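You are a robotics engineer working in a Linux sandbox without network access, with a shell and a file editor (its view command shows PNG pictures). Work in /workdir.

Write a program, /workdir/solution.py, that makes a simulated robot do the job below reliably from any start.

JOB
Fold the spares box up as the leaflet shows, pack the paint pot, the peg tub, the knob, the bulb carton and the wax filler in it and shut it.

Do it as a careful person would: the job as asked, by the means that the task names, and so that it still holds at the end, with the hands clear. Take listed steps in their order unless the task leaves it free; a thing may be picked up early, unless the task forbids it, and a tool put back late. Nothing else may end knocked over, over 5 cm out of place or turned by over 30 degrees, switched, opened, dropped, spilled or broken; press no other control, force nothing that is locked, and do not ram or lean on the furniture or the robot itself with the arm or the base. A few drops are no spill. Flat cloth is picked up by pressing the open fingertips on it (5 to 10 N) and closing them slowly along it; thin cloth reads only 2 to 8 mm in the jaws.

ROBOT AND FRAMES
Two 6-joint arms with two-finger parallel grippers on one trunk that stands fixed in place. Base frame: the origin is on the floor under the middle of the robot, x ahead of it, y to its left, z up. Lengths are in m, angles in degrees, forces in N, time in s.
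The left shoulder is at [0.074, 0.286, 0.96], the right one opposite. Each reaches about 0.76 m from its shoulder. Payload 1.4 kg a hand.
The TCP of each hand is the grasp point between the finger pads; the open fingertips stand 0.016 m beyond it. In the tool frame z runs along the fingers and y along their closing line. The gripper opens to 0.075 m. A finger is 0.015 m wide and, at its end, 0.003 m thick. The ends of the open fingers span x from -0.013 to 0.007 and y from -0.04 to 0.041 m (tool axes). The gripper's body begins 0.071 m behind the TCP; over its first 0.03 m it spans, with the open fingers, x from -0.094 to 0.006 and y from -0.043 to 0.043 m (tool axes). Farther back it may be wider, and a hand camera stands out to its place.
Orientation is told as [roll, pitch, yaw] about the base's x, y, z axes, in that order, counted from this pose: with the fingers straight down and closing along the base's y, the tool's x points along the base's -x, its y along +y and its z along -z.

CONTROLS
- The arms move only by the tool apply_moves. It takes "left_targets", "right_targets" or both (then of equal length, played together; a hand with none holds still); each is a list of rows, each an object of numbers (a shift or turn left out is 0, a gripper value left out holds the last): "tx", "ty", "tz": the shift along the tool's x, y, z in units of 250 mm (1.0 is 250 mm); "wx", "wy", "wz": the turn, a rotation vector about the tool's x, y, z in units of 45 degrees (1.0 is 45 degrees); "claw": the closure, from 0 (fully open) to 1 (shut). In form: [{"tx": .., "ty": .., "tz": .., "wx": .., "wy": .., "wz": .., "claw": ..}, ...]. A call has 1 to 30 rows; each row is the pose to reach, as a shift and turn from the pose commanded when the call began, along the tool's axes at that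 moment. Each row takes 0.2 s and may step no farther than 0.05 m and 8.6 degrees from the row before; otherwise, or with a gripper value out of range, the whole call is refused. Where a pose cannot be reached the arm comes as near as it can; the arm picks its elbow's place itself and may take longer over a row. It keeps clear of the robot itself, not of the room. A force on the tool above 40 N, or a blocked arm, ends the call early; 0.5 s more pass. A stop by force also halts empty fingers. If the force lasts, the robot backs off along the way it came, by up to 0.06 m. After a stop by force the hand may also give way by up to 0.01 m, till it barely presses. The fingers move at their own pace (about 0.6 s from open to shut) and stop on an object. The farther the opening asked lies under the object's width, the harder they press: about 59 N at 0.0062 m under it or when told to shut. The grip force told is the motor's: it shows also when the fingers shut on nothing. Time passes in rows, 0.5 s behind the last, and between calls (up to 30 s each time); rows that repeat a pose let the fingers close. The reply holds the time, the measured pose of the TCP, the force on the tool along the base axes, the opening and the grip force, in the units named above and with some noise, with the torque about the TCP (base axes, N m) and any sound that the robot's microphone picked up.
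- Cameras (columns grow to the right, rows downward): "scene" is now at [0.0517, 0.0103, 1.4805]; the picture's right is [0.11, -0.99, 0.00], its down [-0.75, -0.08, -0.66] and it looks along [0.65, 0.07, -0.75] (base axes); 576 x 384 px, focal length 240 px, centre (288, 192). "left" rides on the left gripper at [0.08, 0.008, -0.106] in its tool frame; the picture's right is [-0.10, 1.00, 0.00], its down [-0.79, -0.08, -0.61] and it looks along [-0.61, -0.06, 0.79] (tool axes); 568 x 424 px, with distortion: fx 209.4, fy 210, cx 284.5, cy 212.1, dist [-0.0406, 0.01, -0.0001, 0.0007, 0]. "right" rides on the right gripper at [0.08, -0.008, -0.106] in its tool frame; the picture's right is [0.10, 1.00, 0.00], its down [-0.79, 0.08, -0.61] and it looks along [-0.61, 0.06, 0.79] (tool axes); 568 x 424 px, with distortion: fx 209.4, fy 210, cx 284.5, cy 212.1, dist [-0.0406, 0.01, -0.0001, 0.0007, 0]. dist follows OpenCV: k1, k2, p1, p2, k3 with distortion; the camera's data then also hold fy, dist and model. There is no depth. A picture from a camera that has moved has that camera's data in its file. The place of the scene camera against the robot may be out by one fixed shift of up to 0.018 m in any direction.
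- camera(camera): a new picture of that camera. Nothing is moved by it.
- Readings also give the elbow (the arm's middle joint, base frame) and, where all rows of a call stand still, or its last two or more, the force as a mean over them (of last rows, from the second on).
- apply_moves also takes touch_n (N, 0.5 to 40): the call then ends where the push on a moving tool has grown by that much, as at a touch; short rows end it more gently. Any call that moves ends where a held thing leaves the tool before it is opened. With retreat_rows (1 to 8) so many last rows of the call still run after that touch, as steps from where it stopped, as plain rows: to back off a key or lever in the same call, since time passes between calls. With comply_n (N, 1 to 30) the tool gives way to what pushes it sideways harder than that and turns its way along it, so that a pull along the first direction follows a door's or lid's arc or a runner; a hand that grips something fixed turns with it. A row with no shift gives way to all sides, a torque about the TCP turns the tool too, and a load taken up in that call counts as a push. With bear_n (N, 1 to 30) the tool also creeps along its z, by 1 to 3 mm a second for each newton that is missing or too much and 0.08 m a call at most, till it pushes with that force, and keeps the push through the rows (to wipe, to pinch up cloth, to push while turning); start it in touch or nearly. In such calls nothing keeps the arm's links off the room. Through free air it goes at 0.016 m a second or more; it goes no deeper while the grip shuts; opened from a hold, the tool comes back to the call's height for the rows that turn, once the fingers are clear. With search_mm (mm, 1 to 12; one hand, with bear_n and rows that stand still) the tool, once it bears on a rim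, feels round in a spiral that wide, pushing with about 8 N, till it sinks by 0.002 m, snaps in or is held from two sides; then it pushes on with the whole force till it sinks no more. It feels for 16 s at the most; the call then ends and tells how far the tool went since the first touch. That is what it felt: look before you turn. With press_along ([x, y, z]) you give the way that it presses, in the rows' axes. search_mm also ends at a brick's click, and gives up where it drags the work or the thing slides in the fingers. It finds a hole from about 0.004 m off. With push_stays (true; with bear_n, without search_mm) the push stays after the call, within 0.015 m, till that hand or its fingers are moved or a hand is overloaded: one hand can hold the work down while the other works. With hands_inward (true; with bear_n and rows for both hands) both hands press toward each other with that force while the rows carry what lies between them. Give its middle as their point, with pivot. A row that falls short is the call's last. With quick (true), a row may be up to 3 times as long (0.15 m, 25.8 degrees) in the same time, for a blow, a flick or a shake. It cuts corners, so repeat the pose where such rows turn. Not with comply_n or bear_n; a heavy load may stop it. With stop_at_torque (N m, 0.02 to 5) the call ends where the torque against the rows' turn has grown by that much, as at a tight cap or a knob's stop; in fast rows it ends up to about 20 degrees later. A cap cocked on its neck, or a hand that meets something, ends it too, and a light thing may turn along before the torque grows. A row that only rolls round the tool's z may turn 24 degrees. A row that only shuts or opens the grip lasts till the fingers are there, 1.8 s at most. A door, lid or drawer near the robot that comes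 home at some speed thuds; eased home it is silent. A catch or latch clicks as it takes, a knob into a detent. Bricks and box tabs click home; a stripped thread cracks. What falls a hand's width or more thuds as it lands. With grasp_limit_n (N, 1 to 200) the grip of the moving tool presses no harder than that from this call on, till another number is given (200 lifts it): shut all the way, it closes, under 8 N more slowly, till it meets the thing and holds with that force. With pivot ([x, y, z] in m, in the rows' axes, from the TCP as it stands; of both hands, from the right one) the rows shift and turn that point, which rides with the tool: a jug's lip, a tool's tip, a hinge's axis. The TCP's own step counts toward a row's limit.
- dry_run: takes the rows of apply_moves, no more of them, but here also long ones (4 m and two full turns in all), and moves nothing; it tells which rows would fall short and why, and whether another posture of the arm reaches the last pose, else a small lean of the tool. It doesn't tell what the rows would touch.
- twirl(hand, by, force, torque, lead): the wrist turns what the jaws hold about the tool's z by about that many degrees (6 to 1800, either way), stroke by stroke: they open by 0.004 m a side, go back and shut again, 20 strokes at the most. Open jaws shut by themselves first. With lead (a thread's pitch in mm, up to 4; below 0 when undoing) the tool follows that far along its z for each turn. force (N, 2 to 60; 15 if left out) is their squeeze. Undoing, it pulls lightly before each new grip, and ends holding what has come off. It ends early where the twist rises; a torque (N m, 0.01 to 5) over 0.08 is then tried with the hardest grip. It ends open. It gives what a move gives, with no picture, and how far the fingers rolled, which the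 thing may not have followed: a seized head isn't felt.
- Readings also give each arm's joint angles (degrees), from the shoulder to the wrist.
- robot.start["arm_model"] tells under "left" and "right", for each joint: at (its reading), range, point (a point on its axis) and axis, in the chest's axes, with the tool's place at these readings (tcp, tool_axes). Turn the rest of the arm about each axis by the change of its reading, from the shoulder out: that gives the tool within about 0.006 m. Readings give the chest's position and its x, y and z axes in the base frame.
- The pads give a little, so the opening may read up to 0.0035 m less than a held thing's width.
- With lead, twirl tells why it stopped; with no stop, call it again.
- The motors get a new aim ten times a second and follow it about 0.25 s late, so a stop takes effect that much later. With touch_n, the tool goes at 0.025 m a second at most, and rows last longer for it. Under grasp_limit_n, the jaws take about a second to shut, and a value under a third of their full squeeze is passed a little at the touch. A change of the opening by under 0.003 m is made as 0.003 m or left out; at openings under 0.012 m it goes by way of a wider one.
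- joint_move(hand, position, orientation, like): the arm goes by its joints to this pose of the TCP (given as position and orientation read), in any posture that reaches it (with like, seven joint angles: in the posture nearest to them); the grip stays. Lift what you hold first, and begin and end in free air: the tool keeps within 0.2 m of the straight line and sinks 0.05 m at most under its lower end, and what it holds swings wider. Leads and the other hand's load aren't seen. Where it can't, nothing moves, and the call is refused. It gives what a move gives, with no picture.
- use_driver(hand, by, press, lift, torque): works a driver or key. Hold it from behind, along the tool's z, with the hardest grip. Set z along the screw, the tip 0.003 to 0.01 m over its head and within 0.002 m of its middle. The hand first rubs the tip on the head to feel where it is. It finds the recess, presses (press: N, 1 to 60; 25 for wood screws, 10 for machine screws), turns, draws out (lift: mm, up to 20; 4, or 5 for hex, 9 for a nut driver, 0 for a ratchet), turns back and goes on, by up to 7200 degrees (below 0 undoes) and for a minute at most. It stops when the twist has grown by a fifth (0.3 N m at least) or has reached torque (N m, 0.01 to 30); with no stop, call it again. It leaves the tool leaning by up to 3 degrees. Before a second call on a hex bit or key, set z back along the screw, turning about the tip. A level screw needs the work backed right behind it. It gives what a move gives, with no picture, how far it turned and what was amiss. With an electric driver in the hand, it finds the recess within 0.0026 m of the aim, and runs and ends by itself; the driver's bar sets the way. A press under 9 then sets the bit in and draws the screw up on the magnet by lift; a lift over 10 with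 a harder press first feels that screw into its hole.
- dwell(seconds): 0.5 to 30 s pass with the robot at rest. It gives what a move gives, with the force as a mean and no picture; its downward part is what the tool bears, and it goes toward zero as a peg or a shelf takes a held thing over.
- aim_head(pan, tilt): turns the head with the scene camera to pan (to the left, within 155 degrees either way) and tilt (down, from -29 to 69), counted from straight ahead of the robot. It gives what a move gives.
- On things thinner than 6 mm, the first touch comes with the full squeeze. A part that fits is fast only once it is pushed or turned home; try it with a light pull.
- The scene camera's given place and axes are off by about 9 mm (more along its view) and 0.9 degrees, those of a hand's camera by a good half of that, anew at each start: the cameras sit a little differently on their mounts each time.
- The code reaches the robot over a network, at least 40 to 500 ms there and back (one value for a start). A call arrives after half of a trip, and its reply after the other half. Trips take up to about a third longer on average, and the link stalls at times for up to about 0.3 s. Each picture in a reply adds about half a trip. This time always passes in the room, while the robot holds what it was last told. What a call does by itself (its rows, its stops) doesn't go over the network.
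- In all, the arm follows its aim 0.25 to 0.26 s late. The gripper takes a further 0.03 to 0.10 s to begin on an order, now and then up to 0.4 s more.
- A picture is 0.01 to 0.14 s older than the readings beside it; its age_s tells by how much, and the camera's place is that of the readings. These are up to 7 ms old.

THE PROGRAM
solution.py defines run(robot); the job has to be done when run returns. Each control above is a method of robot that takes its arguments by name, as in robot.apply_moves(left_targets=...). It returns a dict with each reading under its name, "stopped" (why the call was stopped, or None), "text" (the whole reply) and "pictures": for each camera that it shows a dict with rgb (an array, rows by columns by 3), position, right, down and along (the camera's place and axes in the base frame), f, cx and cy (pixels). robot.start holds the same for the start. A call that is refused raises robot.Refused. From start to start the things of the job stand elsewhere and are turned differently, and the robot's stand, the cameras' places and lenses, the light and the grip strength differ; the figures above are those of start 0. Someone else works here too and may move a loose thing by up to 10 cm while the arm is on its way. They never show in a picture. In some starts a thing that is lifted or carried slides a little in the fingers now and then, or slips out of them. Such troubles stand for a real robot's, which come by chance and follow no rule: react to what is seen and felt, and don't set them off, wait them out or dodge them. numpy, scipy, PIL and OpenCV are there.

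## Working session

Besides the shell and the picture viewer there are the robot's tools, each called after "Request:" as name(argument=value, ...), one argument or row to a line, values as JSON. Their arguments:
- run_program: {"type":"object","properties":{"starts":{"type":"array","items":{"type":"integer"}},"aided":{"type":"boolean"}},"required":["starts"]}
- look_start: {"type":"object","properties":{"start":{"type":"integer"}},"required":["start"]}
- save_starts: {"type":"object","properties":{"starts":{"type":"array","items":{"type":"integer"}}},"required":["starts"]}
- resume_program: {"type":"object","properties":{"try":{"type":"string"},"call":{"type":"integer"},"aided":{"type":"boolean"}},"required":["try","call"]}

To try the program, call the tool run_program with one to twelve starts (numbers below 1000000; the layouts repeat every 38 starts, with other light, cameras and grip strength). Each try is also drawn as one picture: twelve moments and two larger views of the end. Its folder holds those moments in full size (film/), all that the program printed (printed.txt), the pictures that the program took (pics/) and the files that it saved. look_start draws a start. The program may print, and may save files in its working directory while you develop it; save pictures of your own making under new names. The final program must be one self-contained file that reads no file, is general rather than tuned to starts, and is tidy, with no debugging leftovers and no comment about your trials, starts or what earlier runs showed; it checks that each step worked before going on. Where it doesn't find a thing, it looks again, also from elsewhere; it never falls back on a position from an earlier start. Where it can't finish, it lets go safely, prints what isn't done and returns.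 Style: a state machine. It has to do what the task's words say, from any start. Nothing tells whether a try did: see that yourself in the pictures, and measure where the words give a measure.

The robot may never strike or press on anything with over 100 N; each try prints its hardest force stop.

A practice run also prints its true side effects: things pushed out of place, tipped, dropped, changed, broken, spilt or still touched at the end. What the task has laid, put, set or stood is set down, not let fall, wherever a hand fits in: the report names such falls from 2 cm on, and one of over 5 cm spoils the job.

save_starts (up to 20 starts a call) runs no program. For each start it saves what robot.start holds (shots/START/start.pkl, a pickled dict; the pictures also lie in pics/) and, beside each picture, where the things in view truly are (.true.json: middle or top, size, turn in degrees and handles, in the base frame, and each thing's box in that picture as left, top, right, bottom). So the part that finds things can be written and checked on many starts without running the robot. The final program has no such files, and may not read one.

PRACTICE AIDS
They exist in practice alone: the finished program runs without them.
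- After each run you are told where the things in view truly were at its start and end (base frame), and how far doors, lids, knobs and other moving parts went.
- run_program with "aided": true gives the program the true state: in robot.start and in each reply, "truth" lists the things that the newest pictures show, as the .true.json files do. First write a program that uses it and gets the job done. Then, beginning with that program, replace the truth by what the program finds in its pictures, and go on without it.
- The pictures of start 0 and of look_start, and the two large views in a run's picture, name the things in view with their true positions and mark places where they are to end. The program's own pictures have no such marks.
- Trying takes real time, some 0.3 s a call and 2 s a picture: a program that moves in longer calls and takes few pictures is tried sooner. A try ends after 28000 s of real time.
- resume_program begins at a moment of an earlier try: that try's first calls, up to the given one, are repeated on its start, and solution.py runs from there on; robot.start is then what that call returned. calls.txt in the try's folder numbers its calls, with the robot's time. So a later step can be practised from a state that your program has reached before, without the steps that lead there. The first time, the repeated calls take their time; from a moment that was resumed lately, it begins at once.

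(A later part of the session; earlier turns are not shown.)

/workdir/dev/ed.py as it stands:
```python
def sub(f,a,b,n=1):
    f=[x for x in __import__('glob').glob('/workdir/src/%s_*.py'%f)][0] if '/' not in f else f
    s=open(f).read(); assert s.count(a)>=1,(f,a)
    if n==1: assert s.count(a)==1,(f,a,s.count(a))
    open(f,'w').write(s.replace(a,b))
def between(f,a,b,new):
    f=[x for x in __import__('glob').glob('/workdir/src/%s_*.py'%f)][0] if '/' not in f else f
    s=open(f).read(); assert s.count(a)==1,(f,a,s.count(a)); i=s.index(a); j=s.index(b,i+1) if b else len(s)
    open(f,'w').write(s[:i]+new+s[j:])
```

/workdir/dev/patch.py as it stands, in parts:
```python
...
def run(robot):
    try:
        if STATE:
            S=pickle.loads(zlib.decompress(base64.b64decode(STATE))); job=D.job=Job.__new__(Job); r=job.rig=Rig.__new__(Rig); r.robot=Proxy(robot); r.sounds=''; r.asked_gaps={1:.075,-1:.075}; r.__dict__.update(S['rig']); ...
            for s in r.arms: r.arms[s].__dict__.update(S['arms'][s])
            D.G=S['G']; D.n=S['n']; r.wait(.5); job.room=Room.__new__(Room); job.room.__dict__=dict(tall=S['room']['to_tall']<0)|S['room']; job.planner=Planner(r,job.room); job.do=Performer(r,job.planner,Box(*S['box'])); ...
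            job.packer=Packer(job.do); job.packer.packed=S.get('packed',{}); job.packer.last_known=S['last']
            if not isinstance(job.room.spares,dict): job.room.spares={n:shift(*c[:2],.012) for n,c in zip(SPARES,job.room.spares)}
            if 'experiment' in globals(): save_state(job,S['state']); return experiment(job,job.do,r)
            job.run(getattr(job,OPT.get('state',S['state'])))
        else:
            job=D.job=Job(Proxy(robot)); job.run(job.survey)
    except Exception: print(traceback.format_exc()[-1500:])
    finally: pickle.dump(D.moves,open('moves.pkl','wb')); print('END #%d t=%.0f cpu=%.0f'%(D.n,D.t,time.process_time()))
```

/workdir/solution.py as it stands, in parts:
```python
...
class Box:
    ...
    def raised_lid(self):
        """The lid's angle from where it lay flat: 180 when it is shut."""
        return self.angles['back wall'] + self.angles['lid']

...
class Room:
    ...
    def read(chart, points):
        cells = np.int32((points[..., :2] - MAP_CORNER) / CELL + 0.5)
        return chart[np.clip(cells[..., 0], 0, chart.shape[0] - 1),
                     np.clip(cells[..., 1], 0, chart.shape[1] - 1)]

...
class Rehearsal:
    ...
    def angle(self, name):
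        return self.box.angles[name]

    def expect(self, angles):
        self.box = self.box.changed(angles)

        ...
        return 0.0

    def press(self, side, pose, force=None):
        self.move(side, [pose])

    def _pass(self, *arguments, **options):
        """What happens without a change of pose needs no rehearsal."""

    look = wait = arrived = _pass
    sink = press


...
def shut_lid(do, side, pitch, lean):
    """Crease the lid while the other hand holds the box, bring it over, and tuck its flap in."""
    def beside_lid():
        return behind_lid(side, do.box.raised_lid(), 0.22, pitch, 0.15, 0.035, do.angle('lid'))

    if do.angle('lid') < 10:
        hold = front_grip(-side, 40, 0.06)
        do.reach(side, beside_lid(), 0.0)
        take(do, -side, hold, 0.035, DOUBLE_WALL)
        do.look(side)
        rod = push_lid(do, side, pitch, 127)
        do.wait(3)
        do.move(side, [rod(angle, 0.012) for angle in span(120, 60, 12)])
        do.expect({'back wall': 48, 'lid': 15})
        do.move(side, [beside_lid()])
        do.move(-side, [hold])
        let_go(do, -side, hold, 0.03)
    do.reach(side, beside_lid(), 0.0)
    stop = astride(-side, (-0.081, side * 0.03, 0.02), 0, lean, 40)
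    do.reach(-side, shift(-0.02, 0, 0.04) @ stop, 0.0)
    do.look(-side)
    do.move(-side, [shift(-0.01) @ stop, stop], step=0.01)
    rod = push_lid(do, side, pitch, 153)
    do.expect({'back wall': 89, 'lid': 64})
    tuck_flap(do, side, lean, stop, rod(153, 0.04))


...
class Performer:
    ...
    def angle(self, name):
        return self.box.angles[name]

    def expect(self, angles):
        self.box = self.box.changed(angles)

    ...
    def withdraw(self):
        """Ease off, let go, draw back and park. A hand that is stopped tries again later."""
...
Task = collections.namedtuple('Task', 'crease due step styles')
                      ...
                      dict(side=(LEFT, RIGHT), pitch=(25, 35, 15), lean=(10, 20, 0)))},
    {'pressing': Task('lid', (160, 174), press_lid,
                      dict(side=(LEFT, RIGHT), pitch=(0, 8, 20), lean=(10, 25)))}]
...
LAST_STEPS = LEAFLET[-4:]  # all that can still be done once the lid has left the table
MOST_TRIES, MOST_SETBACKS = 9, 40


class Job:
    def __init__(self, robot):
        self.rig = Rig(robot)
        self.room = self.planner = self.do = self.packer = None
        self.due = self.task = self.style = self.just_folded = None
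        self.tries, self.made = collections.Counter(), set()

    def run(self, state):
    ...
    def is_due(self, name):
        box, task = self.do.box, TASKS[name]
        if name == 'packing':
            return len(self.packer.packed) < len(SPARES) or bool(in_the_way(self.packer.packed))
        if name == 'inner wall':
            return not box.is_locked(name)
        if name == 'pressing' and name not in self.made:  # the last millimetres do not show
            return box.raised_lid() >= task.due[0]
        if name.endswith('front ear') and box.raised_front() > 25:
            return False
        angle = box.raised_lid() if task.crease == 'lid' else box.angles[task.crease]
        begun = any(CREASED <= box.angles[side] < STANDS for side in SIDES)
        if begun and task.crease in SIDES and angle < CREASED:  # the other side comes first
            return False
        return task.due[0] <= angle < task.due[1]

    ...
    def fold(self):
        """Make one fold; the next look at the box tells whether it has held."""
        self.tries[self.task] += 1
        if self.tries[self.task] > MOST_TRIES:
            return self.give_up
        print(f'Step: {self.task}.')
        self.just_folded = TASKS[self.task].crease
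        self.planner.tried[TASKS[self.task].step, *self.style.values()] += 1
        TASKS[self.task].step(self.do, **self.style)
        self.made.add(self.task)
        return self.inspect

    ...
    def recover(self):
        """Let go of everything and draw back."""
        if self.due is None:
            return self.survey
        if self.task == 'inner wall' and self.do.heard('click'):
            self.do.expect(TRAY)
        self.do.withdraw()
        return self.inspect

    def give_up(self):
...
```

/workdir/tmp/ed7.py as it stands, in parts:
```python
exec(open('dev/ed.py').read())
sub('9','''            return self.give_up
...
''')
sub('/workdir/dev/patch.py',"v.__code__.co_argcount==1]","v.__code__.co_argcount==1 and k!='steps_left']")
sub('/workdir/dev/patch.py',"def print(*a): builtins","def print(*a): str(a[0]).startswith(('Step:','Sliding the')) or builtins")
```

```bash
cd /workdir; python3 - <<'E'
exec(open('dev/ed.py').read())
sub('5',"look = wait = arrived = _pass","look = wait = arrived = pressed_down = _pass")
sub('6',"""    do.expect({'back wall': 89, 'lid': 64})""","""    do.expect({'back wall': 89, 'lid': max(64, do.angle('lid'))})""")
sub('9',"""MOST_TRIES, MOST_SETBACKS = 9, 40
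""","""LOOKS_SHUT = np.inf, 174, 174, 168  # the lid's least angle, by how often it was felt to be down
MOST_TRIES, MOST_SETBACKS = 9, 40
""")
sub('9',"""Task('lid', (160, 174), press_lid,""","""Task('lid', None, press_lid,""")
sub('9',"""        self.due = self.task = self.style = self.just_folded = None
        self.tries, self.made = collections.Counter(), set()
""","""        self.due = self.task = self.style = self.just_folded = self.failed = None
        self.tries, self.felt_down = collections.Counter(), 0
""")
sub('9',"""        if name == 'pressing' and name not in self.made:  # the last millimetres do not show
            return box.raised_lid() >= task.due[0]
""","""        if name == 'shutting' and self.failed == 'pressing':  # the flap has lodged on the wall
            return box.raised_lid() < LOOKS_SHUT[1]
        if name == 'pressing':  # the last millimetres are felt better than they are seen
            return 160 <= box.raised_lid() < LOOKS_SHUT[min(self.felt_down, 3)]
""")
sub('9',"""        self.made.add(self.task)
""","""        self.failed, self.felt_down = None, self.felt_down + 1 if self.task == 'pressing' else 0
""")
sub('9',"""        self.do.withdraw()
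        return self.inspect
""","""        self.failed = self.task
        self.do.withdraw()
        return self.inspect
""")
sub('/workdir/dev/patch.py',"job.made=set();","job.failed=None; job.felt_down=0;")
E
dev/build snap=shutting; python3 -c "import ast;ast.parse(open('solution.py').read())"
```

```text
(no output)
```

Request:
run_program(
  starts=[195,233,271,248,254,258,261,264,228,231],
  aided=true,
)

```text
start 195: the program ran to its end; ended at 2480 s after 1191 calls; force stops 0; side effects: none; picture: runs/107_start195/film.png
truly, at the start (base frame, m): spares box middle [0.411, 0.16, 0.741], turned -59.0 degrees; paint pot middle [0.542, -0.094, 0.77], turned 60.0 degrees; spares box inside top [0.412, 0.161, 0.743], turned -59.0 degrees; peg tub middle [0.603, -0.033, 0.765], turned 60.0 degrees; knob middle [0.617, -0.138, 0.766], turned 60.0 degrees; bulb carton middle [0.684, -0.082, 0.768], turned 68.0 degrees; wax filler middle [0.716, -0.173, 0.762], turned 55.0 degrees; spares box front wall middle [0.325, 0.108, 0.741], turned to -0.0 degrees (shut 90.0, open 0.0); spares box wall top middle [0.302, 0.094, 0.741], turned to -0.0 degrees (shut 90.0, open 0.0); spares box inner wall middle [0.28, 0.08, 0.741], turned to 0.0 degrees (shut 90.0, open 0.0); spares box right front ear middle [0.391, -0.005, 0.741], turned to -0.0 degrees (shut 90.0, open 0.0); spares box left front ear middle [0.256, 0.218, 0.741], turned to -0.0 degrees (shut 90.0, open 0.0); spares box right side middle [0.478, 0.049, 0.741], turned to 0.0 degrees (shut 90.0, open 0.0); spares box left side middle [0.343, 0.271, 0.741], turned to 0.0 degrees (shut 90.0, open 0.0); spares box back wall middle [0.496, 0.212, 0.741], turned to -0.0 degrees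 (shut 90.0, open 0.0); spares box right back ear middle [0.563, 0.101, 0.741], turned to 0.0 degrees (shut 90.0, open 0.0)
truly, at the end (base frame, m): spares box inside top [0.46, 0.108, 0.743], turned -105.0 degrees; box leaflet middle [0.35, 0.608, 0.873], turned -56.0 degrees; spares box wall top middle [0.387, 0.127, 0.789], turned to 84.4 degrees (shut 90.0, open 0.0); spares box left side middle [0.486, 0.211, 0.765], turned to 89.7 degrees (shut 90.0, open 0.0)
truly, parts that move: spares box front wall turns from 90 (shut) to 0 (open) degrees: -0 at the start, -0 to 90.9 on the way, 89.4 at the end; spares box wall top turns from 90 (shut) to 0 (open) degrees: -0 at the start, -0 to 98.3 on the way, 84.4 at the end; spares box inner wall turns from 90 (shut) to 0 (open) degrees: 0 at the start, 0 to 108 on the way, 94.7 at the end; spares box right front ear turns from 90 (shut) to 0 (open) degrees: -0 at the start, -1.4 to 139.3 on the way, 89.6 at the end; spares box left front ear turns from 90 (shut) to 0 (open) degrees: -0 at the start, -1.8 to 138.1 on the way, 89.6 at the end; spares box right side turns from 90 (shut) to 0 (open) degrees: 0 at the start, 0 to 135.2 on the way, 89.7 at the end; spares box left side turns from 90 (shut) to 0 (open) degrees: 0 at the start, 0 to 135.7 on the way, 89.7 at the end; spares box back wall turns from 90 (shut) to 0 (open) degrees: -0 at the start, -0.4 to 90.5 on the way, 87.5 at the end

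start 233: the program ran to its end; ended at 2466 s after 1112 calls; force stops 1, the hardest at 40 N; side effects: none; picture: runs/107_start233/film.png
truly, at the start (base frame, m): spares box middle [0.411, 0.16, 0.741], turned -59.0 degrees; paint pot middle [0.542, -0.094, 0.77], turned 60.0 degrees; spares box inside top [0.412, 0.161, 0.743], turned -59.0 degrees; peg tub middle [0.603, -0.033, 0.765], turned 60.0 degrees; knob middle [0.617, -0.138, 0.766], turned 60.0 degrees; bulb carton middle [0.684, -0.082, 0.768], turned 68.0 degrees; wax filler middle [0.716, -0.172, 0.762], turned 55.0 degrees; spares box front wall middle [0.325, 0.108, 0.741], turned to -0.0 degrees (shut 90.0, open 0.0); spares box wall top middle [0.302, 0.094, 0.741], turned to -0.0 degrees (shut 90.0, open 0.0); spares box inner wall middle [0.28, 0.08, 0.741], turned to 0.0 degrees (shut 90.0, open 0.0); spares box left front ear middle [0.256, 0.218, 0.741], turned to -0.0 degrees (shut 90.0, open 0.0); spares box left side middle [0.343, 0.271, 0.741], turned to 0.0 degrees (shut 90.0, open 0.0); spares box right front ear middle [0.391, -0.004, 0.741], turned to -0.0 degrees (shut 90.0, open 0.0); spares box right side middle [0.478, 0.049, 0.741], turned to 0.0 degrees (shut 90.0, open 0.0); spares box back wall middle [0.496, 0.212, 0.741], turned to -0.0 degrees (shut 90.0, open 0.0); spares box left back ear middle [0.428, 0.323, 0.741], turned to 0.0 degrees (shut 90.0, open 0.0)
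truly, at the end (base frame, m): spares box inside top [0.47, 0.134, 0.743], turned -106.0 degrees; box leaflet middle [0.35, 0.608, 0.873], turned -56.0 degrees; spares box wall top middle [0.398, 0.154, 0.789], turned to 83.3 degrees (shut 90.0, open 0.0); spares box left side middle [0.497, 0.237, 0.765], turned to 89.7 degrees (shut 90.0, open 0.0); spares box left lid wing middle [0.501, 0.232, 0.767], turned to 87.8 degrees (shut 90.0, open 0.0); spares box front wall middle [0.395, 0.155, 0.765], turned to 89.4 degrees (shut 90.0, open 0.0); spares box inner wall middle [0.402, 0.153, 0.766], turned to 95.8 degrees (shut 90.0, open 0.0); spares box lid flap middle [0.406, 0.152, 0.763], turned to 84.6 degrees (shut 90.0, open 0.0)
truly, parts that move: spares box front wall turns from 90 (shut) to 0 (open) degrees: -0 at the start, -0 to 91.1 on the way, 89.4 at the end; spares box wall top turns from 90 (shut) to 0 (open) degrees: -0 at the start, -0 to 98.2 on the way, 83.3 at the end; spares box inner wall turns from 90 (shut) to 0 (open) degrees: 0 at the start, 0 to 110.5 on the way, 95.8 at the end; spares box left front ear turns from 90 (shut) to 0 (open) degrees: -0 at the start, -2 to 138.6 on the way, 89.6 at the end; spares box left side turns from 90 (shut) to 0 (open) degrees: 0 at the start, 0 to 135.9 on the way, 89.7 at the end; spares box right front ear turns from 90 (shut) to 0 (open) degrees: -0 at the start, -1.5 to 138.5 on the way, 89.8 at the end; spares box right side turns from 90 (shut) to 0 (open) degrees: 0 at the start, 0 to 135.3 on the way, 89.7 at the end; spares box back wall turns from 90 (shut) to 0 (open) degrees: -0 at the start, -1.1 to 90.5 on the way, 87.5 at the end

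start 271: the program ran to its end; ended at 2393 s after 1154 calls; force stops 0; side effects: none; picture: runs/107_start271/film.png
truly, at the start (base frame, m): spares box middle [0.411, 0.16, 0.741], turned -59.0 degrees; paint pot middle [0.542, -0.094, 0.77], turned 60.0 degrees; spares box inside top [0.412, 0.161, 0.743], turned -59.0 degrees; peg tub middle [0.603, -0.033, 0.765], turned 60.0 degrees; knob middle [0.617, -0.138, 0.766], turned 60.0 degrees; bulb carton middle [0.684, -0.082, 0.768], turned 68.0 degrees; wax filler middle [0.716, -0.173, 0.762], turned 55.0 degrees; spares box front wall middle [0.325, 0.108, 0.741], turned to -0.0 degrees (shut 90.0, open 0.0); spares box wall top middle [0.302, 0.094, 0.741], turned to -0.0 degrees (shut 90.0, open 0.0); spares box inner wall middle [0.28, 0.08, 0.741], turned to 0.0 degrees (shut 90.0, open 0.0); spares box left front ear middle [0.256, 0.218, 0.741], turned to -0.0 degrees (shut 90.0, open 0.0); spares box left side middle [0.343, 0.271, 0.741], turned to 0.0 degrees (shut 90.0, open 0.0); spares box right front ear middle [0.391, -0.005, 0.741], turned to -0.0 degrees (shut 90.0, open 0.0); spares box right side middle [0.478, 0.049, 0.741], turned to 0.0 degrees (shut 90.0, open 0.0); spares box back wall middle [0.496, 0.212, 0.741], turned to -0.0 degrees (shut 90.0, open 0.0); spares box left back ear middle [0.428, 0.323, 0.741], turned to 0.0 degrees (shut 90.0, open 0.0)
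truly, at the end (base frame, m): spares box inside top [0.432, 0.064, 0.743], turned -132.0 degrees; box leaflet middle [0.35, 0.609, 0.873], turned -56.0 degrees
truly, parts that move: spares box front wall turns from 90 (shut) to 0 (open) degrees: -0 at the start, -0 to 91.1 on the way, 89.5 at the end; spares box wall top turns from 90 (shut) to 0 (open) degrees: -0 at the start, -0 to 98.6 on the way, 81.5 at the end; spares box inner wall turns from 90 (shut) to 0 (open) degrees: 0 at the start, 0 to 109.8 on the way, 97.6 at the end; spares box left front ear turns from 90 (shut) to 0 (open) degrees: -0 at the start, -1.8 to 139.2 on the way, 89.6 at the end; spares box left side turns from 90 (shut) to 0 (open) degrees: 0 at the start, 0 to 135.7 on the way, 89.7 at the end; spares box right front ear turns from 90 (shut) to 0 (open) degrees: -0 at the start, -0.8 to 138.4 on the way, 89.9 at the end; spares box right side turns from 90 (shut) to 0 (open) degrees: 0 at the start, 0 to 134.7 on the way, 89.7 at the end; spares box back wall turns from 90 (shut) to 0 (open) degrees: -0 at the start, -2 to 90.5 on the way, 87.5 at the end

start 248: the program ran to its end; ended at 2337 s after 1124 calls; force stops 0; side effects: none; picture: runs/107_start248/film.png
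truly, at the start (base frame, m): spares box middle [0.278, 0.117, 0.741], turned -47.0 degrees; paint pot middle [0.479, -0.109, 0.77], turned 113.0 degrees; spares box inside top [0.28, 0.118, 0.743], turned -47.0 degrees; peg tub middle [0.466, -0.023, 0.765], turned 113.0 degrees; knob middle [0.559, -0.074, 0.766], turned 113.0 degrees; bulb carton middle [0.554, 0.013, 0.768], turned 121.0 degrees; wax filler middle [0.646, -0.015, 0.762], turned 108.0 degrees; spares box back wall middle [0.352, 0.185, 0.741], turned to -0.0 degrees (shut 90.0, open 0.0); spares box right front ear middle [0.292, -0.048, 0.741], turned to -0.0 degrees (shut 90.0, open 0.0); spares box right side middle [0.367, 0.022, 0.741], turned to 0.0 degrees (shut 90.0, open 0.0); spares box front wall middle [0.205, 0.049, 0.741], turned to -0.0 degrees (shut 90.0, open 0.0); spares box left side middle [0.19, 0.212, 0.741], turned to 0.0 degrees (shut 90.0, open 0.0); spares box right back ear middle [0.44, 0.09, 0.741], turned to 0.0 degrees (shut 90.0, open 0.0); spares box left back ear middle [0.263, 0.28, 0.741], turned to 0.0 degrees (shut 90.0, open 0.0); spares box wall top middle [0.185, 0.03, 0.741], turned to -0.0 degrees (shut 90.0, open 0.0); spares box lid middle [0.421, 0.25, 0.741], turned to -0.0 degrees (shut 90.0, open 0.0)
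truly, at the end (base frame, m): box leaflet middle [0.263, 0.668, 0.873], turned -50.0 degrees; spares box left side middle [0.45, 0.251, 0.765], turned to 89.7 degrees (shut 90.0, open 0.0); spares box left lid wing middle [0.456, 0.25, 0.767], turned to 87.8 degrees (shut 90.0, open 0.0)
truly, parts that move: spares box back wall turns from 90 (shut) to 0 (open) degrees: -0 at the start, -1.2 to 90.5 on the way, 87.5 at the end; spares box right front ear turns from 90 (shut) to 0 (open) degrees: -0 at the start, -1.4 to 139.4 on the way, 89.6 at the end; spares box right side turns from 90 (shut) to 0 (open) degrees: 0 at the start, 0 to 134.7 on the way, 89.7 at the end; spares box front wall turns from 90 (shut) to 0 (open) degrees: -0 at the start, -0 to 91 on the way, 89.4 at the end; spares box left side turns from 90 (shut) to 0 (open) degrees: 0 at the start, 0 to 135.1 on the way, 89.7 at the end; spares box right back ear turns from 90 (shut) to 0 (open) degrees: 0 at the start, -0.4 to 138.8 on the way, 85.4 at the end; spares box left back ear turns from 90 (shut) to 0 (open) degrees: 0 at the start, -1.1 to 138.4 on the way, 90 at the end; spares box wall top turns from 90 (shut) to 0 (open) degrees: -0 at the start, -0 to 98.6 on the way, 84.3 at the end

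start 254: the program ran to its end; ended at 2655 s after 1303 calls; force stops 1, the hardest at 40 N; side effects: none; picture: runs/107_start254/film.png
truly, at the start (base frame, m): spares box middle [0.403, 0.176, 0.741], turned -61.0 degrees; paint pot middle [0.534, -0.106, 0.77], turned 70.0 degrees; spares box inside top [0.405, 0.176, 0.743], turned -61.0 degrees; peg tub middle [0.584, -0.034, 0.765], turned 70.0 degrees; knob middle [0.616, -0.136, 0.766], turned 70.0 degrees; bulb carton middle [0.672, -0.069, 0.768], turned 78.0 degrees; wax filler middle [0.719, -0.152, 0.762], turned 65.0 degrees; spares box front wall middle [0.316, 0.127, 0.741], turned to -0.0 degrees (shut 90.0, open 0.0); spares box left side middle [0.34, 0.289, 0.741], turned to 0.0 degrees (shut 90.0, open 0.0); spares box wall top middle [0.292, 0.113, 0.741], turned to -0.0 degrees (shut 90.0, open 0.0); spares box left front ear middle [0.25, 0.239, 0.741], turned to -0.0 degrees (shut 90.0, open 0.0); spares box inner wall middle [0.269, 0.1, 0.741], turned to 0.0 degrees (shut 90.0, open 0.0); spares box back wall middle [0.491, 0.225, 0.741], turned to -0.0 degrees (shut 90.0, open 0.0); spares box left back ear middle [0.427, 0.338, 0.741], turned to 0.0 degrees (shut 90.0, open 0.0); spares box right side middle [0.467, 0.062, 0.741], turned to 0.0 degrees (shut 90.0, open 0.0); spares box right front ear middle [0.378, 0.012, 0.741], turned to -0.0 degrees (shut 90.0, open 0.0)
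truly, at the end (base frame, m): spares box middle [0.326, 0.157, 0.744], turned -118.0 degrees; paint pot middle [0.536, -0.106, 0.77], turned 69.0 degrees; spares box inside top [0.327, 0.156, 0.746], turned -118.0 degrees; peg tub middle [0.586, -0.036, 0.765], turned 69.0 degrees; knob middle [0.618, -0.137, 0.766], turned 69.0 degrees; bulb carton middle [0.675, -0.071, 0.768], turned 77.0 degrees; wax filler middle [0.721, -0.155, 0.762], turned 64.0 degrees; box leaflet middle [0.312, 0.598, 0.873], turned -46.0 degrees; spares box left front ear middle [0.295, 0.267, 0.77], turned to 81.6 degrees (shut 90.0, open 0.0); spares box inner wall middle [0.224, 0.212, 0.782], turned to 54.4 degrees (shut 90.0, open 0.0); spares box left side middle [0.377, 0.256, 0.768], turned to 78.5 degrees (shut 90.0, open 0.0); spares box front wall middle [0.238, 0.204, 0.748], turned to 18.2 degrees (shut 90.0, open 0.0); spares box left back ear middle [0.434, 0.197, 0.775], turned to 80.4 degrees (shut 90.0, open 0.0)
truly, parts that move: spares box front wall turns from 90 (shut) to 0 (open) degrees: -0 at the start, -0 to 91.2 on the way, 18.2 at the end; spares box left side turns from 90 (shut) to 0 (open) degrees: 0 at the start, 0 to 133.4 on the way, 78.5 at the end; spares box wall top turns from 90 (shut) to 0 (open) degrees: -0 at the start, -0 to 97.4 on the way, 43.3 at the end; spares box left front ear turns from 90 (shut) to 0 (open) degrees: -0 at the start, -0.4 to 139.9 on the way, 81.6 at the end; spares box inner wall turns from 90 (shut) to 0 (open) degrees: 0 at the start, 0 to 110 on the way, 54.4 at the end; spares box back wall turns from 90 (shut) to 0 (open) degrees: -0 at the start, -1.4 to 14.6 on the way, -0.1 at the end; spares box left back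 ear turns from 90 (shut) to 0 (open) degrees: 0 at the start, 0 to 137.8 on the way, 80.4 at the end; spares box right side turns from 90 (shut) to 0 (open) degrees: 0 at the start, 0 to 135.5 on the way, 79.9 at the end

start 258: the program ran to its end; ended at 3289 s after 1475 calls; force stops 0; side effects: ws board was pushed out of place; picture: runs/107_start258/film.png
truly, at the start (base frame, m): spares box middle [0.341, 0.218, 0.741], turned -82.0 degrees; paint pot middle [0.474, -0.064, 0.77], turned 106.0 degrees; spares box inside top [0.343, 0.218, 0.743], turned -82.0 degrees; peg tub middle [0.472, 0.023, 0.765], turned 106.0 degrees; knob middle [0.558, -0.04, 0.766], turned 106.0 degrees; bulb carton middle [0.564, 0.047, 0.768], turned 114.0 degrees; wax filler middle [0.651, 0.008, 0.762], turned 101.0 degrees; spares box front wall middle [0.242, 0.204, 0.741], turned to -0.0 degrees (shut 90.0, open 0.0); spares box back wall middle [0.44, 0.231, 0.741], turned to -0.0 degrees (shut 90.0, open 0.0); spares box left side middle [0.323, 0.346, 0.741], turned to 0.0 degrees (shut 90.0, open 0.0); spares box wall top middle [0.215, 0.2, 0.741], turned to -0.0 degrees (shut 90.0, open 0.0); spares box inner wall middle [0.189, 0.196, 0.741], turned to 0.0 degrees (shut 90.0, open 0.0); spares box left front ear middle [0.222, 0.332, 0.741], turned to -0.0 degrees (shut 90.0, open 0.0); spares box right side middle [0.359, 0.089, 0.741], turned to 0.0 degrees (shut 90.0, open 0.0); spares box left back ear middle [0.422, 0.36, 0.741], turned to 0.0 degrees (shut 90.0, open 0.0); spares box right front ear middle [0.257, 0.075, 0.741], turned to -0.0 degrees (shut 90.0, open 0.0)
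truly, at the end (base frame, m): spares box inside top [0.476, 0.109, 0.743], turned -67.0 degrees; box leaflet middle [0.223, 0.634, 0.873], turned -56.0 degrees; spares box left side middle [0.432, 0.206, 0.765], turned to 89.7 degrees (shut 90.0, open 0.0); spares box left lid wing middle [0.438, 0.205, 0.767], turned to 87.8 degrees (shut 90.0, open 0.0)
truly, parts that move: spares box front wall turns from 90 (shut) to 0 (open) degrees: -0 at the start, -0 to 90.9 on the way, 89.5 at the end; spares box back wall turns from 90 (shut) to 0 (open) degrees: -0 at the start, -0.8 to 90.5 on the way, 87.5 at the end; spares box left side turns from 90 (shut) to 0 (open) degrees: 0 at the start, 0 to 136.2 on the way, 89.7 at the end; spares box wall top turns from 90 (shut) to 0 (open) degrees: -0 at the start, -0 to 98.5 on the way, 81.1 at the end; spares box inner wall turns from 90 (shut) to 0 (open) degrees: 0 at the start, 0 to 109.8 on the way, 97.9 at the end; spares box left front ear turns from 90 (shut) to 0 (open) degrees: -0 at the start, -2.4 to 137.4 on the way, 89.6 at the end; spares box right side turns from 90 (shut) to 0 (open) degrees: 0 at the start, 0 to 135.7 on the way, 89.7 at the end; spares box left back ear turns from 90 (shut) to 0 (open) degrees: 0 at the start, -2.7 to 138.6 on the way, 90 at the end

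start 261: the program ran to its end; ended at 2078 s after 1051 calls; force stops 0; side effects: none; picture: runs/107_start261/film.png
truly, at the start (base frame, m): spares box middle [0.365, 0.234, 0.741], turned -66.0 degrees; paint pot middle [0.462, -0.062, 0.77], turned 73.0 degrees; spares box inside top [0.367, 0.235, 0.743], turned -66.0 degrees; peg tub middle [0.507, 0.013, 0.765], turned 73.0 degrees; knob middle [0.545, -0.086, 0.766], turned 73.0 degrees; bulb carton middle [0.598, -0.016, 0.768], turned 81.0 degrees; wax filler middle [0.65, -0.097, 0.762], turned 68.0 degrees; spares box right side middle [0.419, 0.116, 0.741], turned to 0.0 degrees (shut 90.0, open 0.0); spares box front wall middle [0.274, 0.193, 0.741], turned to -0.0 degrees (shut 90.0, open 0.0); spares box right front ear middle [0.326, 0.073, 0.741], turned to -0.0 degrees (shut 90.0, open 0.0); spares box wall top middle [0.25, 0.181, 0.741], turned to -0.0 degrees (shut 90.0, open 0.0); spares box inner wall middle [0.226, 0.17, 0.741], turned to 0.0 degrees (shut 90.0, open 0.0); spares box back wall middle [0.457, 0.276, 0.741], turned to -0.0 degrees (shut 90.0, open 0.0); spares box right back ear middle [0.51, 0.157, 0.741], turned to 0.0 degrees (shut 90.0, open 0.0); spares box left side middle [0.312, 0.353, 0.741], turned to 0.0 degrees (shut 90.0, open 0.0); spares box left front ear middle [0.218, 0.31, 0.741], turned to -0.0 degrees (shut 90.0, open 0.0)
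truly, at the end (base frame, m): box leaflet middle [0.227, 0.658, 0.873], turned -41.0 degrees; spares box left side middle [0.439, 0.292, 0.765], turned to 89.6 degrees (shut 90.0, open 0.0); spares box left lid wing middle [0.445, 0.29, 0.768], turned to 87.7 degrees (shut 90.0, open 0.0); spares box wall top middle [0.412, 0.165, 0.789], turned to 82.8 degrees (shut 90.0, open 0.0); spares box lid middle [0.486, 0.196, 0.786], turned to 94.5 degrees (shut 90.0, open 0.0); spares box inner wall middle [0.415, 0.166, 0.766], turned to 96.3 degrees (shut 90.0, open 0.0); spares box front wall middle [0.409, 0.164, 0.765], turned to 89.4 degrees (shut 90.0, open 0.0); spares box lid flap middle [0.42, 0.168, 0.764], turned to 85.2 degrees (shut 90.0, open 0.0)
truly, parts that move: spares box right side turns from 90 (shut) to 0 (open) degrees: 0 at the start, 0 to 135.3 on the way, 89.6 at the end; spares box front wall turns from 90 (shut) to 0 (open) degrees: -0 at the start, -0 to 91.2 on the way, 89.4 at the end; spares box right front ear turns from 90 (shut) to 0 (open) degrees: -0 at the start, -1.4 to 137.6 on the way, 89.6 at the end; spares box wall top turns from 90 (shut) to 0 (open) degrees: -0 at the start, -0 to 98.5 on the way, 82.8 at the end; spares box inner wall turns from 90 (shut) to 0 (open) degrees: 0 at the start, 0 to 109.4 on the way, 96.3 at the end; spares box back wall turns from 90 (shut) to 0 (open) degrees: -0 at the start, -3.4 to 90.5 on the way, 87.4 at the end; spares box right back ear turns from 90 (shut) to 0 (open) degrees: 0 at the start, -1.4 to 139.2 on the way, 86.2 at the end; spares box left side turns from 90 (shut) to 0 (open) degrees: 0 at the start, 0 to 135.3 on the way, 89.6 at the end

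start 264: the program ran to its end; ended at 3142 s after 1388 calls; force stops 0; side effects: none; picture: runs/107_start264/film.png
truly, at the start (base frame, m): spares box middle [0.373, 0.126, 0.741], turned -41.0 degrees; paint pot middle [0.653, -0.179, 0.77], turned 165.0 degrees; spares box inside top [0.374, 0.127, 0.743], turned -41.0 degrees; peg tub middle [0.578, -0.136, 0.765], turned 165.0 degrees; knob middle [0.676, -0.095, 0.766], turned 165.0 degrees; bulb carton middle [0.604, -0.045, 0.768], turned 173.0 degrees; wax filler middle [0.683, 0.01, 0.762], turned 160.0 degrees; spares box front wall middle [0.308, 0.05, 0.741], turned to -0.0 degrees (shut 90.0, open 0.0); spares box wall top middle [0.29, 0.03, 0.741], turned to -0.0 degrees (shut 90.0, open 0.0); spares box left front ear middle [0.208, 0.133, 0.741], turned to -0.0 degrees (shut 90.0, open 0.0); spares box inner wall middle [0.273, 0.01, 0.741], turned to 0.0 degrees (shut 90.0, open 0.0); spares box left side middle [0.275, 0.211, 0.741], turned to 0.0 degrees (shut 90.0, open 0.0); spares box right front ear middle [0.405, -0.037, 0.741], turned to -0.0 degrees (shut 90.0, open 0.0); spares box back wall middle [0.439, 0.202, 0.741], turned to -0.0 degrees (shut 90.0, open 0.0); spares box left back ear middle [0.34, 0.286, 0.741], turned to 0.0 degrees (shut 90.0, open 0.0); spares box right side middle [0.472, 0.041, 0.741], turned to 0.0 degrees (shut 90.0, open 0.0)
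truly, at the end (base frame, m): box leaflet middle [0.36, 0.632, 0.873], turned -41.0 degrees
truly, parts that move: spares box front wall turns from 90 (shut) to 0 (open) degrees: -0 at the start, -0 to 91 on the way, 89.5 at the end; spares box wall top turns from 90 (shut) to 0 (open) degrees: -0 at the start, -0 to 98.6 on the way, 81.5 at the end; spares box left front ear turns from 90 (shut) to 0 (open) degrees: -0 at the start, -1.1 to 139 on the way, 89.6 at the end; spares box inner wall turns from 90 (shut) to 0 (open) degrees: 0 at the start, 0 to 110.9 on the way, 97.5 at the end; spares box left side turns from 90 (shut) to 0 (open) degrees: 0 at the start, -0.1 to 135 on the way, 91.4 at the end; spares box right front ear turns from 90 (shut) to 0 (open) degrees: -0 at the start, -0.5 to 139.7 on the way, 89.6 at the end; spares box back wall turns from 90 (shut) to 0 (open) degrees: -0 at the start, -1.4 to 90.5 on the way, 87.5 at the end; spares box left back ear turns from 90 (shut) to 0 (open) degrees: 0 at the start, -1 to 138.7 on the way, 90 at the end

start 228: the program ran to its end; ended at 2029 s after 916 calls; force stops 0; side effects: none; picture: runs/107_start228/film.png
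truly, at the start (base frame, m): spares box middle [0.429, 0.099, 0.741], turned -107.0 degrees; paint pot middle [0.576, -0.233, 0.77], turned -67.0 degrees; spares box inside top [0.431, 0.098, 0.743], turned -107.0 degrees; peg tub middle [0.589, -0.319, 0.765], turned -67.0 degrees; knob middle [0.496, -0.268, 0.766], turned -67.0 degrees; bulb carton middle [0.501, -0.355, 0.768], turned -59.0 degrees; wax filler middle [0.409, -0.327, 0.762], turned -72.0 degrees; spares box right front ear middle [0.294, 0.004, 0.741], turned to -0.0 degrees (shut 90.0, open 0.0); spares box right side middle [0.392, -0.026, 0.741], turned to 0.0 degrees (shut 90.0, open 0.0); spares box wall top middle [0.308, 0.136, 0.741], turned to -0.0 degrees (shut 90.0, open 0.0); spares box front wall middle [0.334, 0.128, 0.741], turned to -0.0 degrees (shut 90.0, open 0.0); spares box inner wall middle [0.283, 0.144, 0.741], turned to 0.0 degrees (shut 90.0, open 0.0); spares board middle [0.508, -0.308, 0.746], turned -67.0 degrees; spares box right back ear middle [0.487, -0.054, 0.741], turned to 0.0 degrees (shut 90.0, open 0.0); spares box back wall middle [0.525, 0.07, 0.741], turned to -0.0 degrees (shut 90.0, open 0.0); spares box left front ear middle [0.369, 0.253, 0.741], turned to -0.0 degrees (shut 90.0, open 0.0)
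truly, at the end (base frame, m): spares board middle [0.508, -0.308, 0.746], turned -67.0 degrees
truly, parts that move: spares box right front ear turns from 90 (shut) to 0 (open) degrees: -0 at the start, -0.8 to 139.3 on the way, 89.6 at the end; spares box right side turns from 90 (shut) to 0 (open) degrees: 0 at the start, -0.1 to 134.8 on the way, 89.6 at the end; spares box wall top turns from 90 (shut) to 0 (open) degrees: -0 at the start, -0 to 98.4 on the way, 80.4 at the end; spares box front wall turns from 90 (shut) to 0 (open) degrees: -0 at the start, -0 to 90.9 on the way, 89.5 at the end; spares box inner wall turns from 90 (shut) to 0 (open) degrees: 0 at the start, 0 to 109.9 on the way, 98.6 at the end; spares box right back ear turns from 90 (shut) to 0 (open) degrees: 0 at the start, -3.4 to 138.3 on the way, 90 at the end; spares box back wall turns from 90 (shut) to 0 (open) degrees: -0 at the start, -1.1 to 90.5 on the way, 87.4 at the end; spares box left front ear turns from 90 (shut) to 0 (open) degrees: -0 at the start, -1.7 to 137.4 on the way, 89.6 at the end

start 231: the program ran to its end; ended at 2097 s after 1033 calls; force stops 0; side effects: none; picture: runs/107_start231/film.png
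truly, at the start (base frame, m): spares box middle [0.397, 0.215, 0.741], turned -80.0 degrees; paint pot middle [0.462, -0.095, 0.77], turned 35.0 degrees; spares box inside top [0.398, 0.215, 0.743], turned -80.0 degrees; peg tub middle [0.544, -0.064, 0.765], turned 35.0 degrees; knob middle [0.512, -0.166, 0.766], turned 35.0 degrees; bulb carton middle [0.597, -0.143, 0.768], turned 43.0 degrees; wax filler middle [0.588, -0.238, 0.762], turned 30.0 degrees; spares box front wall middle [0.298, 0.197, 0.741], turned to -0.0 degrees (shut 90.0, open 0.0); spares box right front ear middle [0.319, 0.069, 0.741], turned to -0.0 degrees (shut 90.0, open 0.0); spares box wall top middle [0.271, 0.192, 0.741], turned to -0.0 degrees (shut 90.0, open 0.0); spares box inner wall middle [0.246, 0.187, 0.741], turned to -0.0 degrees (shut 90.0, open 0.0); spares box right side middle [0.42, 0.087, 0.741], turned to 0.0 degrees (shut 90.0, open 0.0); spares box left front ear middle [0.272, 0.324, 0.741], turned to -0.0 degrees (shut 90.0, open 0.0); spares box right back ear middle [0.518, 0.105, 0.741], turned to 0.0 degrees (shut 90.0, open 0.0); spares box back wall middle [0.495, 0.233, 0.741], turned to -0.0 degrees (shut 90.0, open 0.0); spares box left side middle [0.373, 0.343, 0.741], turned to 0.0 degrees (shut 90.0, open 0.0)
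truly, at the end (base frame, m): spares box left side middle [0.424, 0.242, 0.765], turned to 89.5 degrees (shut 90.0, open 0.0); spares box left lid wing middle [0.43, 0.241, 0.768], turned to 87.7 degrees (shut 90.0, open 0.0)
truly, parts that move: spares box front wall turns from 90 (shut) to 0 (open) degrees: -0 at the start, -0 to 91 on the way, 89.4 at the end; spares box right front ear turns from 90 (shut) to 0 (open) degrees: -0 at the start, -1.9 to 138.5 on the way, 89.6 at the end; spares box wall top turns from 90 (shut) to 0 (open) degrees: -0 at the start, -0 to 98.7 on the way, 83.8 at the end; spares box inner wall turns from 90 (shut) to 0 (open) degrees: -0 at the start, -0 to 108 on the way, 95.4 at the end; spares box right side turns from 90 (shut) to 0 (open) degrees: 0 at the start, 0 to 135.7 on the way, 89.6 at the end; spares box left front ear turns from 90 (shut) to 0 (open) degrees: -0 at the start, -1.7 to 138.7 on the way, 89.6 at the end; spares box right back ear turns from 90 (shut) to 0 (open) degrees: 0 at the start, -3.2 to 138.7 on the way, 85.5 at the end; spares box back wall turns from 90 (shut) to 0 (open) degrees: -0 at the start, -0 to 90.5 on the way, 87.4 at the end
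```

```bash
cd /workdir; for s in 195 233 271 248 254 258 261 264 228 231; do f=runs/107_start$s/log.txt; echo "$s: shut $(grep -c '== shutting' $f) press $(grep -c '== pressing' $f) inner $(grep -c '== inner wall' $f) $(tail -2 $f | head -1)"; grep Setback $f | sort | uniq -c | cut -c1-120; done; dev/lg 107_start254 | grep -v "^  choose" | tail -75 | cut -c1-170
```

```text
195: shut 1 press 1 inner 1 Done: the box is folded, packed and shut.
      1 Setback: the jaws missed the wax filler.
233: shut 1 press 1 inner 1 Done: the box is folded, packed and shut.
271: shut 2 press 1 inner 1 Done: the box is folded, packed and shut.
      1 Setback: the box is not where it was.
      1 Setback: the jaws missed the wax filler.
248: shut 1 press 1 inner 1 Done: the box is folded, packed and shut.
254: shut 0 press 0 inner 1 Not done: back wall, packing, shutting
      1 Setback: a move was stopped: stopped in row 17 (right hand): the force on the tool passed its limit at 40 N (the
     37 Setback: the box is not to be seen.
      1 Setback: the box is not where it was.
      1 Setback: the jaws read 2 mm where they should hold the card.
258: shut 1 press 1 inner 1 Done: the box is folded, packed and shut.
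      2 Setback: no hand can slide the box.
      1 Setback: the jaws read 0 mm where they should hold the card.
261: shut 1 press 1 inner 1 Done: the box is folded, packed and shut.
264: shut 1 press 1 inner 1 Done: the box is folded, packed and shut.
228: shut 1 press 1 inner 1 Done: the box is folded, packed and shut.
231: shut 1 press 1 inner 1 Done: the box is folded, packed and shut.
== recover #951 t=2036
 inspect #967 (0.345 0.146 -28.1) err -22 23 0.1 tilt 2 LS=78(+11) LFE=82(+8) FW=18(+72) WT=43(+36) IW=54(+46) RS=80(+9) RFE=82(+8) RBE=76(+7) the box is not to be seen
Setback: the box is not to be seen.
== recover #967 t=2064
 inspect #983 (0.345 0.146 -28.1) err -22 23 0.1 tilt 2 LS=78(+11) LFE=82(+8) FW=18(+72) WT=43(+36) IW=54(+46) RS=80(+9) RFE=82(+8) RBE=76(+7) the box is not to be seen
Setback: the box is not to be seen.
== recover #983 t=2091
 inspect #999 (0.345 0.146 -28.0) err -23 23 0.1 tilt 2 LS=78(+11) LFE=82(+8) FW=18(+72) WT=43(+36) IW=54(+46) RS=80(+9) RFE=82(+8) RBE=76(+7) the box is not to be seen
Setback: the box is not to be seen.
== recover #999 t=2119
 inspect #1015 (0.345 0.146 -28.1) err -22 23 0.1 tilt 2 LS=78(+11) LFE=82(+8) FW=18(+72) WT=43(+36) IW=54(+46) RS=80(+9) RFE=82(+8) RBE=76(+7) the box is not to be seen
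Setback: the box is not to be seen.
== recover #1015 t=2146
 inspect #1024 (0.345 0.146 -28.1) err -3 1 -0.4 tilt 2 LS=78(+11) LFE=82(+8) FW=18(+72) WT=43(+36) IW=54(+46) RFE=82(+8) 
  find paint pot 3 None err -4 -2 -4, -0 
  find peg tub 3 None err -4 -3 -3, -0 
  find knob 3 None err -5 -1 -5, -0 
  find bulb carton 3 None err -3 -1 -7, -4 
  find wax filler 3 None err -5 -3 -7, 0 
 look #1027 (0.345 0.146 -28.1) err -3 1 -0.4 tilt 2 LS=78(+11) LFE=82(+8) FW=18(+72) WT=43(+36) IW=54(+46) the box is not where it was
Setback: the box is not where it was.
== recover #1027 t=2174
 inspect #1045 (0.345 0.146 -28.0) err -4 1 -0.5 tilt 2 LS=78(+11) LFE=82(+8) FW=18(+72) WT=43(+36) IW=54(+46) RS=80(+9) RFE=82(+8) the box is not to be seen
Setback: the box is not to be seen.
== recover #1045 t=2209
 inspect #1061 (0.345 0.146 -28.1) err -3 1 -0.5 tilt 2 LS=78(+11) LFE=82(+8) FW=18(+72) WT=43(+36) IW=54(+46) RS=80(+9) RFE=82(+8) the box is not to be seen
Setback: the box is not to be seen.
== recover #1061 t=2237
 inspect #1077 (0.345 0.146 -28.1) err -3 1 -0.5 tilt 2 LS=78(+11) LFE=82(+8) FW=18(+72) WT=43(+36) IW=54(+46) RS=80(+9) RFE=82(+8) the box is not to be seen
Setback: the box is not to be seen.
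== recover #1077 t=2264
 inspect #1093 (0.345 0.146 -28.1) err -3 1 -0.5 tilt 2 LS=78(+11) LFE=82(+8) FW=18(+72) WT=43(+36) IW=54(+46) RS=80(+9) RFE=82(+8) the box is not to be seen
Setback: the box is not to be seen.
== recover #1093 t=2292
 inspect #1109 (0.345 0.146 -28.0) err -4 1 -0.5 tilt 2 LS=78(+11) LFE=82(+8) FW=18(+72) WT=43(+36) IW=54(+46) RS=80(+9) RFE=82(+8) the box is not to be seen
Setback: the box is not to be seen.
== recover #1109 t=2320
 inspect #1125 (0.345 0.146 -28.1) err -3 1 -0.5 tilt 2 LS=78(+11) LFE=82(+8) FW=18(+72) WT=43(+36) IW=54(+46) RS=80(+9) RFE=82(+8) the box is not to be seen
Setback: the box is not to be seen.
== recover #1125 t=2347
 inspect #1141 (0.345 0.146 -28.1) err -3 1 -0.5 tilt 2 LS=78(+11) LFE=82(+8) FW=18(+72) WT=43(+36) IW=54(+46) RS=80(+9) RFE=82(+8) the box is not to be seen
Setback: the box is not to be seen.
== recover #1141 t=2375
 inspect #1157 (0.345 0.146 -28.1) err -3 1 -0.5 tilt 2 LS=78(+11) LFE=82(+8) FW=18(+72) WT=43(+36) IW=54(+46) RS=80(+9) RFE=82(+8) the box is not to be seen
Setback: the box is not to be seen.
== recover #1157 t=2403
 inspect #1173 (0.345 0.146 -28.1) err -3 1 -0.5 tilt 2 LS=78(+11) LFE=82(+8) FW=18(+72) WT=43(+36) IW=54(+46) RS=80(+9) RFE=82(+8) the box is not to be seen
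Setback: the box is not to be seen.
== recover #1173 t=2431
 inspect #1189 (0.345 0.146 -28.0) err -4 1 -0.5 tilt 2 LS=78(+11) LFE=82(+8) FW=18(+72) WT=43(+36) IW=54(+46) RS=80(+9) RFE=82(+8) the box is not to be seen
Setback: the box is not to be seen.
== recover #1189 t=2458
 inspect #1205 (0.345 0.146 -28.1) err -3 1 -0.5 tilt 2 LS=78(+11) LFE=82(+8) FW=18(+72) WT=43(+36) IW=54(+46) RS=80(+9) RFE=82(+8) the box is not to be seen
Setback: the box is not to be seen.
== recover #1205 t=2486
 inspect #1221 (0.345 0.146 -28.0) err -4 1 -0.5 tilt 2 LS=78(+11) LFE=82(+8) FW=18(+72) WT=43(+36) IW=54(+46) RS=80(+9) RFE=82(+8) the box is not to be seen
Setback: the box is not to be seen.
== recover #1221 t=2514
 inspect #1237 (0.345 0.146 -28.1) err -3 1 -0.5 tilt 2 LS=78(+11) LFE=82(+8) FW=18(+72) WT=43(+36) IW=54(+46) RS=80(+9) RFE=82(+8) the box is not to be seen
Setback: the box is not to be seen.
== recover #1237 t=2542
 inspect #1253 (0.345 0.146 -28.1) err -3 1 -0.5 tilt 2 LS=78(+11) LFE=82(+8) FW=18(+72) WT=43(+36) IW=54(+46) RS=80(+9) RFE=82(+8) the box is not to be seen
Setback: the box is not to be seen.
== recover #1253 t=2569
 inspect #1269 (0.345 0.146 -28.1) err -3 1 -0.5 tilt 2 LS=78(+11) LFE=82(+8) FW=18(+72) WT=43(+36) IW=54(+46) RS=80(+9) RFE=82(+8) the box is not to be seen
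Setback: the box is not to be seen.
== recover #1269 t=2597
 inspect #1285 (0.345 0.146 -28.1) err -3 1 -0.5 tilt 2 LS=78(+11) LFE=82(+8) FW=18(+72) WT=43(+36) IW=54(+46) RS=80(+9) RFE=82(+8) the box is not to be seen
Setback: the box is not to be seen.
== recover #1285 t=2625
 inspect #1301 (0.345 0.146 -28.1) err -3 1 -0.5 tilt 2 LS=78(+11) LFE=82(+8) FW=18(+72) WT=43(+36) IW=54(+46) RS=80(+9) RFE=82(+8) the box is not to be seen
Setback: the box is not to be seen.
== give_up #1301 t=2652
Not done: back wall, packing, shutting
END #1303 t=2655 cpu=193
```

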